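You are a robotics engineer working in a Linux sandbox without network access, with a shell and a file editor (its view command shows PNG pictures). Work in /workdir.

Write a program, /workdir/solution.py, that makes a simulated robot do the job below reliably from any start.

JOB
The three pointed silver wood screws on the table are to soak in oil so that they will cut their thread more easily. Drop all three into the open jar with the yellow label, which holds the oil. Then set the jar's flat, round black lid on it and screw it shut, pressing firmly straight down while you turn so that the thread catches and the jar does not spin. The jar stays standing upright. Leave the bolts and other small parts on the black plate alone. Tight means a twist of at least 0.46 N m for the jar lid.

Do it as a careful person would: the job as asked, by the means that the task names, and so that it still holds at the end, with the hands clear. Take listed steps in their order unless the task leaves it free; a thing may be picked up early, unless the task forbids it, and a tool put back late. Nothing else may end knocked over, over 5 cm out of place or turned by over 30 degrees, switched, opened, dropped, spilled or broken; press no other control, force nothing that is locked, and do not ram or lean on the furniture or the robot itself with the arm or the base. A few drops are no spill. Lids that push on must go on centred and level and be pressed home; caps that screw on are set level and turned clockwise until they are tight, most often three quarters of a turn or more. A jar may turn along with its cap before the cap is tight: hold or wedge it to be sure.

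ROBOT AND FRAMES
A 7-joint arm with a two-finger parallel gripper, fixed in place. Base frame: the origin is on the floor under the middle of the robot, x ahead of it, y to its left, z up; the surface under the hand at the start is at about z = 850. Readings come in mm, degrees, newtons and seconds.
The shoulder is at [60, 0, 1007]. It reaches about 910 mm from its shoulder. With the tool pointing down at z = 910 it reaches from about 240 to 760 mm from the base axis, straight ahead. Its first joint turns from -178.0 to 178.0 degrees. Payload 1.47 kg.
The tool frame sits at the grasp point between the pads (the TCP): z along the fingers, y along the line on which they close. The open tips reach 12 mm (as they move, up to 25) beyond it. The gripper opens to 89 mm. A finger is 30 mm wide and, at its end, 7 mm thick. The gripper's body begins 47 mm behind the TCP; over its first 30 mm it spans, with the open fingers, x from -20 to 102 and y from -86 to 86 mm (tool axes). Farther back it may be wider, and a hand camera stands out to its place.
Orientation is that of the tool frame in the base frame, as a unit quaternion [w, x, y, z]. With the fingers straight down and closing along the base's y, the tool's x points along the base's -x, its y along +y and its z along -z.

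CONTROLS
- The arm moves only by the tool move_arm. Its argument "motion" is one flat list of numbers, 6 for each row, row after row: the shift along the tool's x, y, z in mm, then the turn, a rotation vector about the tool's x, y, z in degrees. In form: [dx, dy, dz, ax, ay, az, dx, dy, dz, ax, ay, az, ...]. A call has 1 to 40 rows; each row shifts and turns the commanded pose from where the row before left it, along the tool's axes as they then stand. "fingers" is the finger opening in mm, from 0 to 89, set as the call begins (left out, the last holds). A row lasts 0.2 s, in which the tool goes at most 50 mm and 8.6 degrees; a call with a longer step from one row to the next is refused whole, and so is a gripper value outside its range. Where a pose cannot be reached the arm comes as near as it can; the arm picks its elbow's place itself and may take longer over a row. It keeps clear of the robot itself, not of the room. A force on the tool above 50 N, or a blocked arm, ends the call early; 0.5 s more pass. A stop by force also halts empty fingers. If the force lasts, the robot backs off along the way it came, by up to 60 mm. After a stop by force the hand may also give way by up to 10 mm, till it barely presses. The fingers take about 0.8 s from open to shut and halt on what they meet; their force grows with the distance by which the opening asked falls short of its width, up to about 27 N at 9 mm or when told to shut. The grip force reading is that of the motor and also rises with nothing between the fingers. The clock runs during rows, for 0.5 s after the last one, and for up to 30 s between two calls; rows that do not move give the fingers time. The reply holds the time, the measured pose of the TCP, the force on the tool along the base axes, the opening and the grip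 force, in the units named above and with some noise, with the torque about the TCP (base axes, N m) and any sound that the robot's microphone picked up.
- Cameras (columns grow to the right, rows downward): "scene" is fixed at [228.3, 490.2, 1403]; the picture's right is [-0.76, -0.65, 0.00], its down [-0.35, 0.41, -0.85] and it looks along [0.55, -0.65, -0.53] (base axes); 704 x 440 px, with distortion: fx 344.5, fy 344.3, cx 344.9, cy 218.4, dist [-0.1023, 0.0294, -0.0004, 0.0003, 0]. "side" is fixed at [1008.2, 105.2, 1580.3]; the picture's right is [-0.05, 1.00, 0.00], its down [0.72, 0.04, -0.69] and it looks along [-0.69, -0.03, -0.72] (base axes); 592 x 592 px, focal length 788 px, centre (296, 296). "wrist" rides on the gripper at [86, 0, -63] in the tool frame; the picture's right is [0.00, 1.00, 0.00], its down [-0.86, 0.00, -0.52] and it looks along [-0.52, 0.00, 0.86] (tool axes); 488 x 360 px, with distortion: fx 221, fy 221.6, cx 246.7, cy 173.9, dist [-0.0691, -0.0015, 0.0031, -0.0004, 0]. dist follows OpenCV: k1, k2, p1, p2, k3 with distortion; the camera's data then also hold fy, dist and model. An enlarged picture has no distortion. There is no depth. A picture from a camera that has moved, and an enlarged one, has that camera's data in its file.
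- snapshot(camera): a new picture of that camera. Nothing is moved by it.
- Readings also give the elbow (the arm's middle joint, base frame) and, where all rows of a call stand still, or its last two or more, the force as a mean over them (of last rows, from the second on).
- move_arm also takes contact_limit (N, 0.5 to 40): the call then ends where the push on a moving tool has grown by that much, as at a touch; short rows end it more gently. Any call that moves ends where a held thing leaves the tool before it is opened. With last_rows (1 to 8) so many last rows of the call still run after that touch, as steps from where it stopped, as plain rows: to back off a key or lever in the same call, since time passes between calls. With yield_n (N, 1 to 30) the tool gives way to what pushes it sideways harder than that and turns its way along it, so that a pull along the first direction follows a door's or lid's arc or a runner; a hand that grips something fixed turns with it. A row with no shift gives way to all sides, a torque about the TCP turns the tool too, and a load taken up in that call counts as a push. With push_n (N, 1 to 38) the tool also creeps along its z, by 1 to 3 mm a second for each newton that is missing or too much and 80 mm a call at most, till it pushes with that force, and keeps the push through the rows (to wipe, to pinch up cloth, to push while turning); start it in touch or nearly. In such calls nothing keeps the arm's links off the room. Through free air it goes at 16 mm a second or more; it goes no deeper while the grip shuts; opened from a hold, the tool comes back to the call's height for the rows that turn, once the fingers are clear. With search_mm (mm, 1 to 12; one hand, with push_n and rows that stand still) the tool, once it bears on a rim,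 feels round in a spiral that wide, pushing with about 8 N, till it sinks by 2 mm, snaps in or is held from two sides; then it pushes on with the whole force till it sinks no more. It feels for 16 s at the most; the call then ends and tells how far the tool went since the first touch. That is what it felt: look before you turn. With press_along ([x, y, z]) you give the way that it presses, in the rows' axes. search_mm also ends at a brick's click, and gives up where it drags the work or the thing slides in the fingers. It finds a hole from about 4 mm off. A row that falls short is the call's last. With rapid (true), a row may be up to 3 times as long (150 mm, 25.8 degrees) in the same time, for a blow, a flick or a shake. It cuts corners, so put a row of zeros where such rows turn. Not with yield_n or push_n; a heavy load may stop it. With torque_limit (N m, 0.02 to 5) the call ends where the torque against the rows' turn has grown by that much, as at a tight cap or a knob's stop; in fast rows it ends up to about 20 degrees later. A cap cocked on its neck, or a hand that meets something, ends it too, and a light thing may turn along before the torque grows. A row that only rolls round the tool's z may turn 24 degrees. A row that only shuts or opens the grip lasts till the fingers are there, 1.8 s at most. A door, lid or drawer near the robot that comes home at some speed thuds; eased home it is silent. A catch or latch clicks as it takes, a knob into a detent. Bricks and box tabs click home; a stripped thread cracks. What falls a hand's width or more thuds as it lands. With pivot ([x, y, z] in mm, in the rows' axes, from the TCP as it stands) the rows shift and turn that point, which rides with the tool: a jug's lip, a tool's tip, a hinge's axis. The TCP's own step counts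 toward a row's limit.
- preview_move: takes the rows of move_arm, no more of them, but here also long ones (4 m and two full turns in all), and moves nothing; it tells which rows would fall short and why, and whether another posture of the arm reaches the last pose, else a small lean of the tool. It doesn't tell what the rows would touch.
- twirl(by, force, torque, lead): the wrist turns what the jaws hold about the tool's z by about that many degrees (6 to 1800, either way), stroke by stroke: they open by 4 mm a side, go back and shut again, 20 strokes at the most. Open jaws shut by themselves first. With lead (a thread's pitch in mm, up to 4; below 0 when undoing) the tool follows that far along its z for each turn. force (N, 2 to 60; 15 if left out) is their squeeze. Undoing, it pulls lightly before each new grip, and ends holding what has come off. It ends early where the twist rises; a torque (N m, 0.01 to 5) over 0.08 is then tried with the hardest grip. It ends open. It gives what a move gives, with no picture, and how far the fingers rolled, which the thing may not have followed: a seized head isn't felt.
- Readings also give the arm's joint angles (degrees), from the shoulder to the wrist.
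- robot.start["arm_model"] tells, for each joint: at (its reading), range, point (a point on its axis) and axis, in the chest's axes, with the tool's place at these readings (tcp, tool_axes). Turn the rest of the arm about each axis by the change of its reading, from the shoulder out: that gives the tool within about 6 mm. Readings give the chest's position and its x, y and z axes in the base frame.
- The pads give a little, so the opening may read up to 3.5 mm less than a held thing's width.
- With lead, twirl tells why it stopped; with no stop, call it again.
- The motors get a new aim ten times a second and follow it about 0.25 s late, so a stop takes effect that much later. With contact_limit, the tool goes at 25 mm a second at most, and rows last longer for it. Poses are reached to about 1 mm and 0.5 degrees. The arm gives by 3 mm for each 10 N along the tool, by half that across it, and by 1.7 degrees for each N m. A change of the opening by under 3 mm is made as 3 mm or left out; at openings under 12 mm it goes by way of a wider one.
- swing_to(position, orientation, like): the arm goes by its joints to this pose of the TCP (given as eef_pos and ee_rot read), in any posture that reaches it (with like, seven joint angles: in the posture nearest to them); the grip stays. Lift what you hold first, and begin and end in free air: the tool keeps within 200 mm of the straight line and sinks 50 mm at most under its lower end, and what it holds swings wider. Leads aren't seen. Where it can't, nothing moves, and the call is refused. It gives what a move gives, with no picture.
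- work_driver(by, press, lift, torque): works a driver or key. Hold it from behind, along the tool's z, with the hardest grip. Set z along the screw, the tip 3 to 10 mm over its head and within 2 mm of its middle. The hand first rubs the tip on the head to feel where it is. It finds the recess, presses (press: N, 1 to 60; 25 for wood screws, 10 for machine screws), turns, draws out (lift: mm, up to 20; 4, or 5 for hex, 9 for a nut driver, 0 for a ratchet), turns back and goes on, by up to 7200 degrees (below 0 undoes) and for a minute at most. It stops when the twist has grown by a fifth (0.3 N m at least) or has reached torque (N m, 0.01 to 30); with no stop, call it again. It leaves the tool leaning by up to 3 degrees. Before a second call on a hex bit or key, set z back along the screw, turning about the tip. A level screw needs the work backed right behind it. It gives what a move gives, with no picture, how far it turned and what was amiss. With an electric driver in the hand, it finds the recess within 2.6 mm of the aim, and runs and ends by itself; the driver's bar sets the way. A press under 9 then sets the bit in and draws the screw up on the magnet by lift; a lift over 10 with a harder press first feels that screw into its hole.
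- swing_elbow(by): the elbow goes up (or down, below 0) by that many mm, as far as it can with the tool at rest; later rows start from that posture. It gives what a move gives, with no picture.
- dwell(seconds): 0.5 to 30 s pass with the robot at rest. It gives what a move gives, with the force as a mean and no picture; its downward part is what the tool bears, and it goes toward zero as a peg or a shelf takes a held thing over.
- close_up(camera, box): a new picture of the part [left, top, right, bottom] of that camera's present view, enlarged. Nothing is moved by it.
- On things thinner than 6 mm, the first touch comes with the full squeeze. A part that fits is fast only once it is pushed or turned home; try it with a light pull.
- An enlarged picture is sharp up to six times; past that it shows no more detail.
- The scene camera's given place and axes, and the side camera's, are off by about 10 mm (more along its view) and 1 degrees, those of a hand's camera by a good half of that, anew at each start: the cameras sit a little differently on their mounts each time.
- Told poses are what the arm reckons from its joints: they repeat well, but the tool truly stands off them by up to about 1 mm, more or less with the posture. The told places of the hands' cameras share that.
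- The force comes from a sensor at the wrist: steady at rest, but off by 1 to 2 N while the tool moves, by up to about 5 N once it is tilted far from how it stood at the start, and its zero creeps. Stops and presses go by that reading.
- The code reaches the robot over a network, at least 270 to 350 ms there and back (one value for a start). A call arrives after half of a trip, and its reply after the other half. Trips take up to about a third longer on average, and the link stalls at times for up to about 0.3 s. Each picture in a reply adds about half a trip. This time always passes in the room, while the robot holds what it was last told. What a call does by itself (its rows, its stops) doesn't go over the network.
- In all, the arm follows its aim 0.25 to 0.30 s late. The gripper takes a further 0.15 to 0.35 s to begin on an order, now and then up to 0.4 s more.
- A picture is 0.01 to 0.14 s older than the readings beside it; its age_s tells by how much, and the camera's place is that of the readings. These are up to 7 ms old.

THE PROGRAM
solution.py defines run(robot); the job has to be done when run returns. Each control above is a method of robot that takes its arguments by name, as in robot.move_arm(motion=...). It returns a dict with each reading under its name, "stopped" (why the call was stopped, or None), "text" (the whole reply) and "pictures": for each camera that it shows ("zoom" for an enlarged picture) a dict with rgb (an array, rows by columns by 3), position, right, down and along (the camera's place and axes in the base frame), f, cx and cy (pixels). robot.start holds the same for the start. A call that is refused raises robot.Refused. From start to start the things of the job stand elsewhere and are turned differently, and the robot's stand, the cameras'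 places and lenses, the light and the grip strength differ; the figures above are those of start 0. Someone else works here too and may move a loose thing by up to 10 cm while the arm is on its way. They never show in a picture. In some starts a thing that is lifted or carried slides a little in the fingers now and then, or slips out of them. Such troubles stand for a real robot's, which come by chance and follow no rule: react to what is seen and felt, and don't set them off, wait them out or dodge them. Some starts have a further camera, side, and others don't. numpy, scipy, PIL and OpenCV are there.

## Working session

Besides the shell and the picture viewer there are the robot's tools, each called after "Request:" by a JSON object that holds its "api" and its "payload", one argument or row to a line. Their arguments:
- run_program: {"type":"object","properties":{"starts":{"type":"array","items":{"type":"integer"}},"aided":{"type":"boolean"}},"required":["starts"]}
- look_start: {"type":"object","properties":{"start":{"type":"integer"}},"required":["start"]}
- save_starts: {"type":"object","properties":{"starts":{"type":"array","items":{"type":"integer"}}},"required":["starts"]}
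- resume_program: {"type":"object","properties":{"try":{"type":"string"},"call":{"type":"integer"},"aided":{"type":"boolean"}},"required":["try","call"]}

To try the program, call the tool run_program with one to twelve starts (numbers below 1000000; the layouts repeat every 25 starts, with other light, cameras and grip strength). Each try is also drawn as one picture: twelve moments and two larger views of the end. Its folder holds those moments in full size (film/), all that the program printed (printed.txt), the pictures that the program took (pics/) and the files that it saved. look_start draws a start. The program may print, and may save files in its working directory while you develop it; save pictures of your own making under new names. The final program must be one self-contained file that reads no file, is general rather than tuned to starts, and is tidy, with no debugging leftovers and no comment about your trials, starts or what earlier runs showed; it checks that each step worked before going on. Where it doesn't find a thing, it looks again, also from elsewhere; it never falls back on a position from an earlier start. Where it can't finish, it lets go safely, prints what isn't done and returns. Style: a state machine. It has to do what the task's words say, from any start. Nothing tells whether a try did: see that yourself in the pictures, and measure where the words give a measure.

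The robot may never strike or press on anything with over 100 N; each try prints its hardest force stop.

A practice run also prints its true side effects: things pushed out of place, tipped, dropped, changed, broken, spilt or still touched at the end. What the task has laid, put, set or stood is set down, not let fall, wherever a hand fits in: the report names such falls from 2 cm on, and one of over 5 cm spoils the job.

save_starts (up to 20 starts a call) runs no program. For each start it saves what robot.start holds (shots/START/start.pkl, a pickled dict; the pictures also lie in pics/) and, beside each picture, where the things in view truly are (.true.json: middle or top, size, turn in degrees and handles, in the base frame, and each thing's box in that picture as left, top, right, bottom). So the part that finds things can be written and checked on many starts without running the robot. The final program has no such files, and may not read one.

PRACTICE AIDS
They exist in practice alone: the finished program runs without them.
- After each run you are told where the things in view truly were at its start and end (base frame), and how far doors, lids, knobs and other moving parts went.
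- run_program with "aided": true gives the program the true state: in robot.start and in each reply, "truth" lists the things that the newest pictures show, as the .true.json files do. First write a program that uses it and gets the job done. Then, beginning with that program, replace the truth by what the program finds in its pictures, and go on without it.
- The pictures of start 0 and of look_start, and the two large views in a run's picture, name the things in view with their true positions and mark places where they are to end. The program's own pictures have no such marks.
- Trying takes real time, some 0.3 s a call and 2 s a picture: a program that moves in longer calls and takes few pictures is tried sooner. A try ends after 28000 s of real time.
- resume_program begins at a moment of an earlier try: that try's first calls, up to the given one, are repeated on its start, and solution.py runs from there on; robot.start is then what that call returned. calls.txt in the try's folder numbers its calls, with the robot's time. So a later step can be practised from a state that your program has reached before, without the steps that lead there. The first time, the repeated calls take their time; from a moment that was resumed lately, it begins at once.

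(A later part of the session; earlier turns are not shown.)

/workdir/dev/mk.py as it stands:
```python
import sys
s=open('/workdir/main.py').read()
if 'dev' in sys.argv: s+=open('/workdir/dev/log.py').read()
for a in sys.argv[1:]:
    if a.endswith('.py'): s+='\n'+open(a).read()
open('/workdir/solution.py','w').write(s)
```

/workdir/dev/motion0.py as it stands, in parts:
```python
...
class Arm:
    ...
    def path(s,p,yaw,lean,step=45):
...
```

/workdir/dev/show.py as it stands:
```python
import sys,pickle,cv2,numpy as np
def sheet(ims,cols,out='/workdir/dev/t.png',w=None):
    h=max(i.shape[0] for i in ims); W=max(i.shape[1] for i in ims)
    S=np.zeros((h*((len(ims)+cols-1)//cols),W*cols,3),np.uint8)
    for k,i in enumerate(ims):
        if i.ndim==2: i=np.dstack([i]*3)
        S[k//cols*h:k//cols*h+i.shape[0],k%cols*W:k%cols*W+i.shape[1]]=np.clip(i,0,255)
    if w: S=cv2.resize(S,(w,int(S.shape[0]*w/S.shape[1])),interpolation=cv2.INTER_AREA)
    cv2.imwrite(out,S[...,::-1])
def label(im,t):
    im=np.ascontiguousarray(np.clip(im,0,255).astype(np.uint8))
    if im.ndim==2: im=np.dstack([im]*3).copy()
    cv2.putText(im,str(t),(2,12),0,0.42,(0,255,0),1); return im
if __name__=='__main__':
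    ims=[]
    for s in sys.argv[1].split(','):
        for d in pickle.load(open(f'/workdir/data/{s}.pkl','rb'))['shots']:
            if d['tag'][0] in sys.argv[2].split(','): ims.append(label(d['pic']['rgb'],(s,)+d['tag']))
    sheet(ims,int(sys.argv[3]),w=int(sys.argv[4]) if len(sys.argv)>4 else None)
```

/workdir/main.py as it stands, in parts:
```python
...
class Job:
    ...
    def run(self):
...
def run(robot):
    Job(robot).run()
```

```bash
cd /workdir; cut -c1-250 runs/026_start0/log.txt | sed -n 1,50p
cat > dev/pics.py <<'EOF'
import sys,pickle; sys.path.insert(0,'/workdir/dev')
from show import *
# usage: pics.py run[,run] filter cols [width] [first:last]
ims=[]
for r in sys.argv[1].split(','):
    for d in pickle.load(open(f'/workdir/runs/{r}/data.pkl','rb')):
        if any(f in d['where'] or f==str(d['n']) for f in sys.argv[2].split(',')): ims.append(label(d['pic']['rgb'].copy(),f"{r} {d['n']} {d['where']}"))
if len(sys.argv)>5: a,b=sys.argv[5].split(':'); ims=ims[int(a):int(b)]
print(len(ims)); sheet(ims,int(sys.argv[3]),w=int(sys.argv[4]) if len(sys.argv)>4 else None)
EOF
python3 dev/pics.py 026_start0 sight_jar,calibrate,pick_screw 4 1700
```

```text
1 find_jar/locate_jar/search/travel/go/move {'motion': 29, 'fingers': 89.0} t=7 [519.1, 0.1, 1172.8] yaw-180 lean [29.5, 0.3] F [0.2, -0.5, 0.2] T [0.07, 0.05, 0.03] w 88.8 J7 -17 
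2 find_jar/locate_jar/search/zoom [121, 143, 373, 328] screw [618, -42, 854] y-128 t2 ; jar [604, 194, 895] y85 t0 ; screw [448, 118, 854] y28 t2 ; screw [612, 78, 854] y-138 t3 ; lid [368, 127, 857] y-45 t0
3 find_jar/locate_jar/search/zoom [121, 0, 374, 186] screw [618, -42, 854] y-128 t2 ; jar [604, 194, 895] y85 t0 ; screw [448, 118, 854] y28 t2 ; screw [612, 78, 854] y-138 t3 ; lid [368, 127, 857] y-45 t0
4 find_jar/locate_jar/sight_jar/travel/go/move {'motion': 9} t=11 [569.0, 173.2, 1018.9] yaw-161 lean [27.9, 9.6] F [0.3, -0.8, 0.1] T [0.11, 0.07, 0.06] w 88.8 J7 -14 
5 find_jar/locate_jar/sight_jar/zoom [95, 60, 399, 285] screw [618, -42, 854] y-128 t2 ; jar [604, 194, 895] y85 t0 ; screw [448, 118, 854] y28 t2 ; screw [612, 78, 854] y-138 t3 ; lid [368, 127, 857] y-45 t0
6 calibrate/travel/go/move {'motion': 3} t=13 [570.6, 182.1, 1019.9] yaw-161 lean [27.9, 9.8] F [-0.1, -0.5, 0.3] T [0.06, 0.02, 0.02] w 88.8 J7 -13 
7 calibrate/zoom [158, 110, 332, 238] screw [618, -42, 854] y-128 t2 ; jar [604, 194, 895] y85 t0 ; screw [448, 118, 854] y28 t2 ; screw [612, 78, 854] y-138 t3 ; lid [368, 127, 857] y-45 t0
8 calibrate/travel/go/move {'motion': 13} t=18 [579.4, 226.7, 1018.5] yaw135 lean [21.1, -21.0] F [0.2, 0.1, 0.3] T [0.01, 0.05, -0.02] w 88.8 J7 67 
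9 calibrate/zoom [160, 108, 335, 237] screw [618, -42, 854] y-128 t2 ; jar [604, 194, 895] y85 t0 ; screw [448, 118, 854] y28 t2 ; screw [612, 78, 854] y-138 t3 ; lid [368, 127, 857] y-45 t0
10 calibrate/travel/go/move {'motion': 6} t=21 [554.8, 254.1, 1027.2] yaw129 lean [3.7, -4.4] F [0.5, 0.1, 0.1] T [-0.01, 0.07, -0.01] w 88.8 J7 63 
11 calibrate/zoom [136, 0, 352, 159] screw [618, -42, 854] y-128 t2 ; jar [604, 194, 895] y85 t0 ; screw [448, 118, 854] y28 t2 ; screw [612, 78, 854] y-138 t3 ; lid [368, 127, 857] y-45 t0
12 calibrate/travel/go/move {'motion': 13} t=25 [531.2, 168.3, 1056.0] yaw-160 lean [5.6, 1.8] F [0.1, -0.3, 0.1] T [0.05, 0.02, 0.0] w 88.8 J7 2 
13 calibrate/zoom [154, 0, 336, 134] screw [618, -42, 854] y-128 t2 ; jar [604, 194, 895] y85 t0 ; screw [448, 118, 854] y28 t2 ; screw [612, 78, 854] y-138 t3 ; lid [368, 127, 857] y-45 t0
14 calibrate/travel/go/move {'motion': 13} t=29 [604.1, 114.7, 1027.2] yaw-90 lean [-0.1, 5.9] F [0.2, -0.1, 0.5] T [0.0, 0.04, 0.0] w 88.8 J7 -94 
15 calibrate/zoom [139, 0, 351, 156] screw [618, -42, 854] y-128 t2 ; jar [604, 194, 895] y85 t0 ; screw [448, 118, 854] y28 t2 ; screw [612, 78, 854] y-138 t3 ; lid [368, 127, 857] y-45 t0
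16 calibrate/travel/go/move {'motion': 6} t=32 [601.2, 153.4, 1020.2] yaw-95 lean [2.8, 29.3] F [0.3, -0.8, 0.0] T [0.1, 0.05, 0.01] w 88.8 J7 -100 
17 calibrate/zoom [158, 105, 330, 231] screw [618, -42, 854] y-128 t2 ; jar [604, 194, 895] y85 t0 ; screw [448, 118, 854] y28 t2 ; screw [612, 78, 854] y-138 t3 ; lid [368, 127, 857] y-45 t0
18 calibrate/travel/go/move {'motion': 13} t=36 [565.7, 179.4, 1179.6] yaw-161 lean [28.2, 10.0] F [0.6, -0.6, 0.1] T [0.08, 0.1, 0.05] w 88.8 J7 9 
19 calibrate/zoom [198, 136, 292, 205] screw [618, -42, 854] y-128 t2 ; jar [604, 194, 895] y85 t0 ; screw [448, 118, 854] y28 t2 ; screw [612, 78, 854] y-138 t3 ; lid [368, 127, 857] y-45 t0
20 find_screw/search/travel/go/move {'motion': 8, 'fingers': 89.0} t=40 [518.8, -0.4, 1171.8] yaw180 lean [29.4, 0.1] F [0.0, -0.6, 0.0] T [0.08, 0.02, 0.05] w 88.8 J7 20 
21 find_screw/search/zoom [122, 139, 372, 323] screw [618, -42, 854] y-128 t2 ; jar [604, 194, 895] y85 t0 ; screw [448, 118, 854] y28 t2 ; screw [612, 78, 854] y-138 t3 ; lid [368, 127, 857] y-45 t0
22 find_screw/zoom [233, 111, 314, 171] screw [618, -42, 854] y-128 t2 ; jar [604, 194, 895] y85 t0 ; screw [448, 118, 854] y28 t2 ; screw [612, 78, 854] y-138 t3 ; lid [368, 127, 857] y-45 t0
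23 pick_screw/travel/go/move {'motion': 11, 'fingers': 17.0} t=47 [619.5, -41.3, 975.5] yaw-128 lean [-0.3, -0.2] F [0.3, -0.4, 0.2] T [0.05, 0.04, 0.0] w 16.8 J7 -71 
24 pick_screw/zoom [165, 83, 326, 203] screw [618, -42, 854] y-128 t2 ; jar [604, 194, 895] y85 t0 ; screw [448, 118, 854] y28 t2 ; screw [612, 78, 854] y-138 t3 ; lid [368, 127, 857] y-45 t0
25 pick_screw/go/move {'motion': 1} t=49 [618.6, -43.5, 966.6] yaw-127 lean [0.1, 0.2] F [-0.1, -0.3, 0.4] T [0.04, -0.02, 0.0] w 16.8 J7 -73 
26 pick_screw/feel/move {'motion': 19, 'contact_limit': 3.0} t=55 [618.4, -42.6, 893.3] yaw-127 lean [0.1, 0.1] F [-0.1, -0.3, 0.2] T [0.04, -0.01, 0.0] w 16.8 J7 -77 
27 pick_screw/go/move {'motion': 1} t=56 [619.3, -43.3, 890.3] yaw-127 lean [0.2, 0.2] F [0.2, 0.0, 0.3] T [0.0, 0.03, 0.0] w 16.8 J7 -77 
28 pick_screw/feel/move {'motion': 6, 'contact_limit': 3.0} t=58 [619.9, -44.3, 875.7] yaw-126 lean [-0.3, -0.2] F [-0.3, -0.1, 0.6] T [0.03, -0.01, 0.01] w 16.4 J7 -77 stopped in row 6: the force on the tool changed by as much as was asked; the comm
29 pick_screw/move {'motion': 8, 'fingers': 0} t=61 [619.4, -43.5, 875.9] yaw-126 lean [-0.3, -0.2] F [-0.1, -0.5, 0.0] T [0.07, -0.01, 0.01] w 5.2 J7 -77 
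30 pick_screw/back_off/go/move {'motion': 6} t=63 [619.4, -43.1, 976.9] yaw-126 lean [-0.3, -0.2] F [0.4, -0.5, -0.1] T [0.07, 0.08, 0.0] w 5.2 J7 -73 
31 drop_screw/locate_jar/sight_jar/travel/go/move {'motion': 12} t=67 [589.0, 187.6, 1002.2] yaw-161 lean [44.4, 15.5] F [0.2, -0.7, 0.0] T [0.07, 0.04, 0.09] w 5.2 J7 -82 
32 drop_screw/locate_jar/sight_jar/zoom [80, 117, 406, 357] screw [606, 194, 990] y-161 t57 ; jar [604, 194, 895] y85 t0 ; screw [448, 118, 854] y28 t2 ; screw [612, 78, 854] y-138 t3 ; lid [368, 127, 857] y-45 t0
33 drop_screw/locate_jar/search/travel/go/move {'motion': 7, 'fingers': 0} t=70 [566.0, 180.1, 1171.7] yaw-160 lean [27.8, 9.6] F [0.3, -0.6, 0.0] T [0.09, 0.05, 0.05] w 5.2 J7 -29 
34 drop_screw/locate_jar/search/zoom [120, 77, 371, 262] screw [577, 184, 1153] y-160 t33 ; jar [604, 194, 895] y85 t0 ; screw [448, 118, 854] y28 t2 ; screw [612, 78, 854] y-138 t3 ; lid [368, 127, 857] y-45 t0
35 drop_screw/locate_jar/sight_jar/travel/go/move {'motion': 7} t=73 [586.7, 187.9, 1002.2] yaw-160 lean [44.1, 16.0] F [0.3, -0.6, 0.4] T [0.04, 0.1, 0.07] w 5.2 J7 -88 
36 drop_screw/locate_jar/sight_jar/zoom [82, 116, 407, 356] screw [604, 194, 991] y-160 t57 ; jar [604, 194, 895] y85 t0 ; screw [448, 118, 854] y28 t2 ; screw [612, 78, 854] y-138 t3 ; lid [368, 127, 857] y-45 t0
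37 drop_screw/locate_jar/search/travel/go/move {'motion': 10, 'fingers': 0} t=77 [518.1, -0.7, 1172.2] yaw180 lean [29.5, -0.1] F [0.1, -0.6, 0.2] T [0.08, 0.05, 0.04] w 5.2 J7 -29 
38 drop_screw/locate_jar/search/zoom [122, 139, 372, 323] screw [530, 0, 1154] y180 t33 ; jar [604, 194, 895] y85 t0 ; screw [448, 118, 854] y28 t2 ; screw [612, 78, 854] y-138 t3 ; lid [368, 127, 857] y-45 t0
39 drop_screw/locate_jar/search/zoom [120, 0, 372, 186] screw [530, 0, 1154] y180 t33 ; jar [604, 194, 895] y85 t0 ; screw [448, 118, 854] y28 t2 ; screw [612, 78, 854] y-138 t3 ; lid [368, 127, 857] y-45 t0
40 drop_screw/locate_jar/sight_jar/travel/go/move {'motion': 10} t=82 [586.4, 183.7, 1002.4] yaw-160 lean [44.4, 15.4] F [0.1, -0.6, 0.4] T [0.05, 0.08, 0.06] w 5.2 J7 -93 
41 drop_screw/locate_jar/sight_jar/zoom [82, 116, 407, 356] screw [603, 190, 991] y-160 t57 ; jar [604, 194, 895] y85 t0 ; screw [448, 118, 854] y28 t2 ; screw [612, 78, 854] y-138 t3 ; lid [368, 127, 857] y-45 t0
42 drop_screw/locate_jar/search/travel/go/move {'motion': 8, 'fingers': 0} t=86 [457.9, 229.1, 1172.3] yaw-150 lean [25.3, 15.0] F [0.4, -0.8, 0.3] T [0.09, 0.08, 0.05] w 5.2 J7 -47 
43 drop_screw/locate_jar/search/zoom [122, 140, 372, 324] screw [468, 235, 1154] y-150 t33 ; jar [604, 194, 895] y85 t0 ; screw [448, 118, 854] y28 t2 ; screw [612, 78, 854] y-138 t3 ; lid [368, 127, 857] y-45 t0
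44 drop_screw/locate_jar/search/zoom [122, 0, 374, 186] screw [468, 235, 1154] y-150 t33 ; jar [604, 194, 895] y85 t0 ; screw [448, 118, 854] y28 t2 ; screw [612, 78, 854] y-138 t3 ; lid [368, 127, 857] y-45 t0
45 drop_screw/locate_jar/sight_jar/travel/go/move {'motion': 8} t=90 [588.6, 187.6, 1002.1] yaw-161 lean [44.5, 15.5] F [0.1, -0.7, 0.3] T [0.06, 0.08, 0.07] w 5.2 J7 -58 
46 drop_screw/locate_jar/sight_jar/zoom [80, 116, 406, 357] screw [606, 194, 990] y-160 t57 ; jar [604, 194, 895] y85 t0 ; screw [448, 118, 854] y28 t2 ; screw [612, 78, 854] y-138 t3 ; lid [368, 127, 857] y-45 t0
47 drop_screw/locate_jar/search/travel/go/move {'motion': 16, 'fingers': 0} t=95 [458.9, -230.0, 1173.6] yaw151 lean [25.3, -14.9] F [0.3, 0.3, 0.0] T [-0.03, 0.05, -0.03] w 5.2 J7 -44 
48 drop_screw/locate_jar/search/zoom [121, 140, 369, 324] screw [469, -235, 1155] y151 t33 ; jar [604, 194, 895] y85 t0 ; screw [448, 118, 854] y28 t2 ; screw [612, 78, 854] y-138 t3
49 drop_screw/locate_jar/search/zoom [121, 0, 372, 185] screw [469, -235, 1155] y151 t33 ; jar [604, 194, 895] y85 t0 ; screw [448, 118, 854] y28 t2 ; screw [612, 78, 854] y-138 t3
50 drop_screw/locate_jar/search/travel/go/move {'motion': 22, 'fingers': 0} t=102 [290.3, 398.2, 1174.3] yaw-120 lean [15.0, 26.0] F [0.0, -1.0, 0.0] T [0.13, 0.02, 0.02] w 5.2 J7 -50 
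14
```

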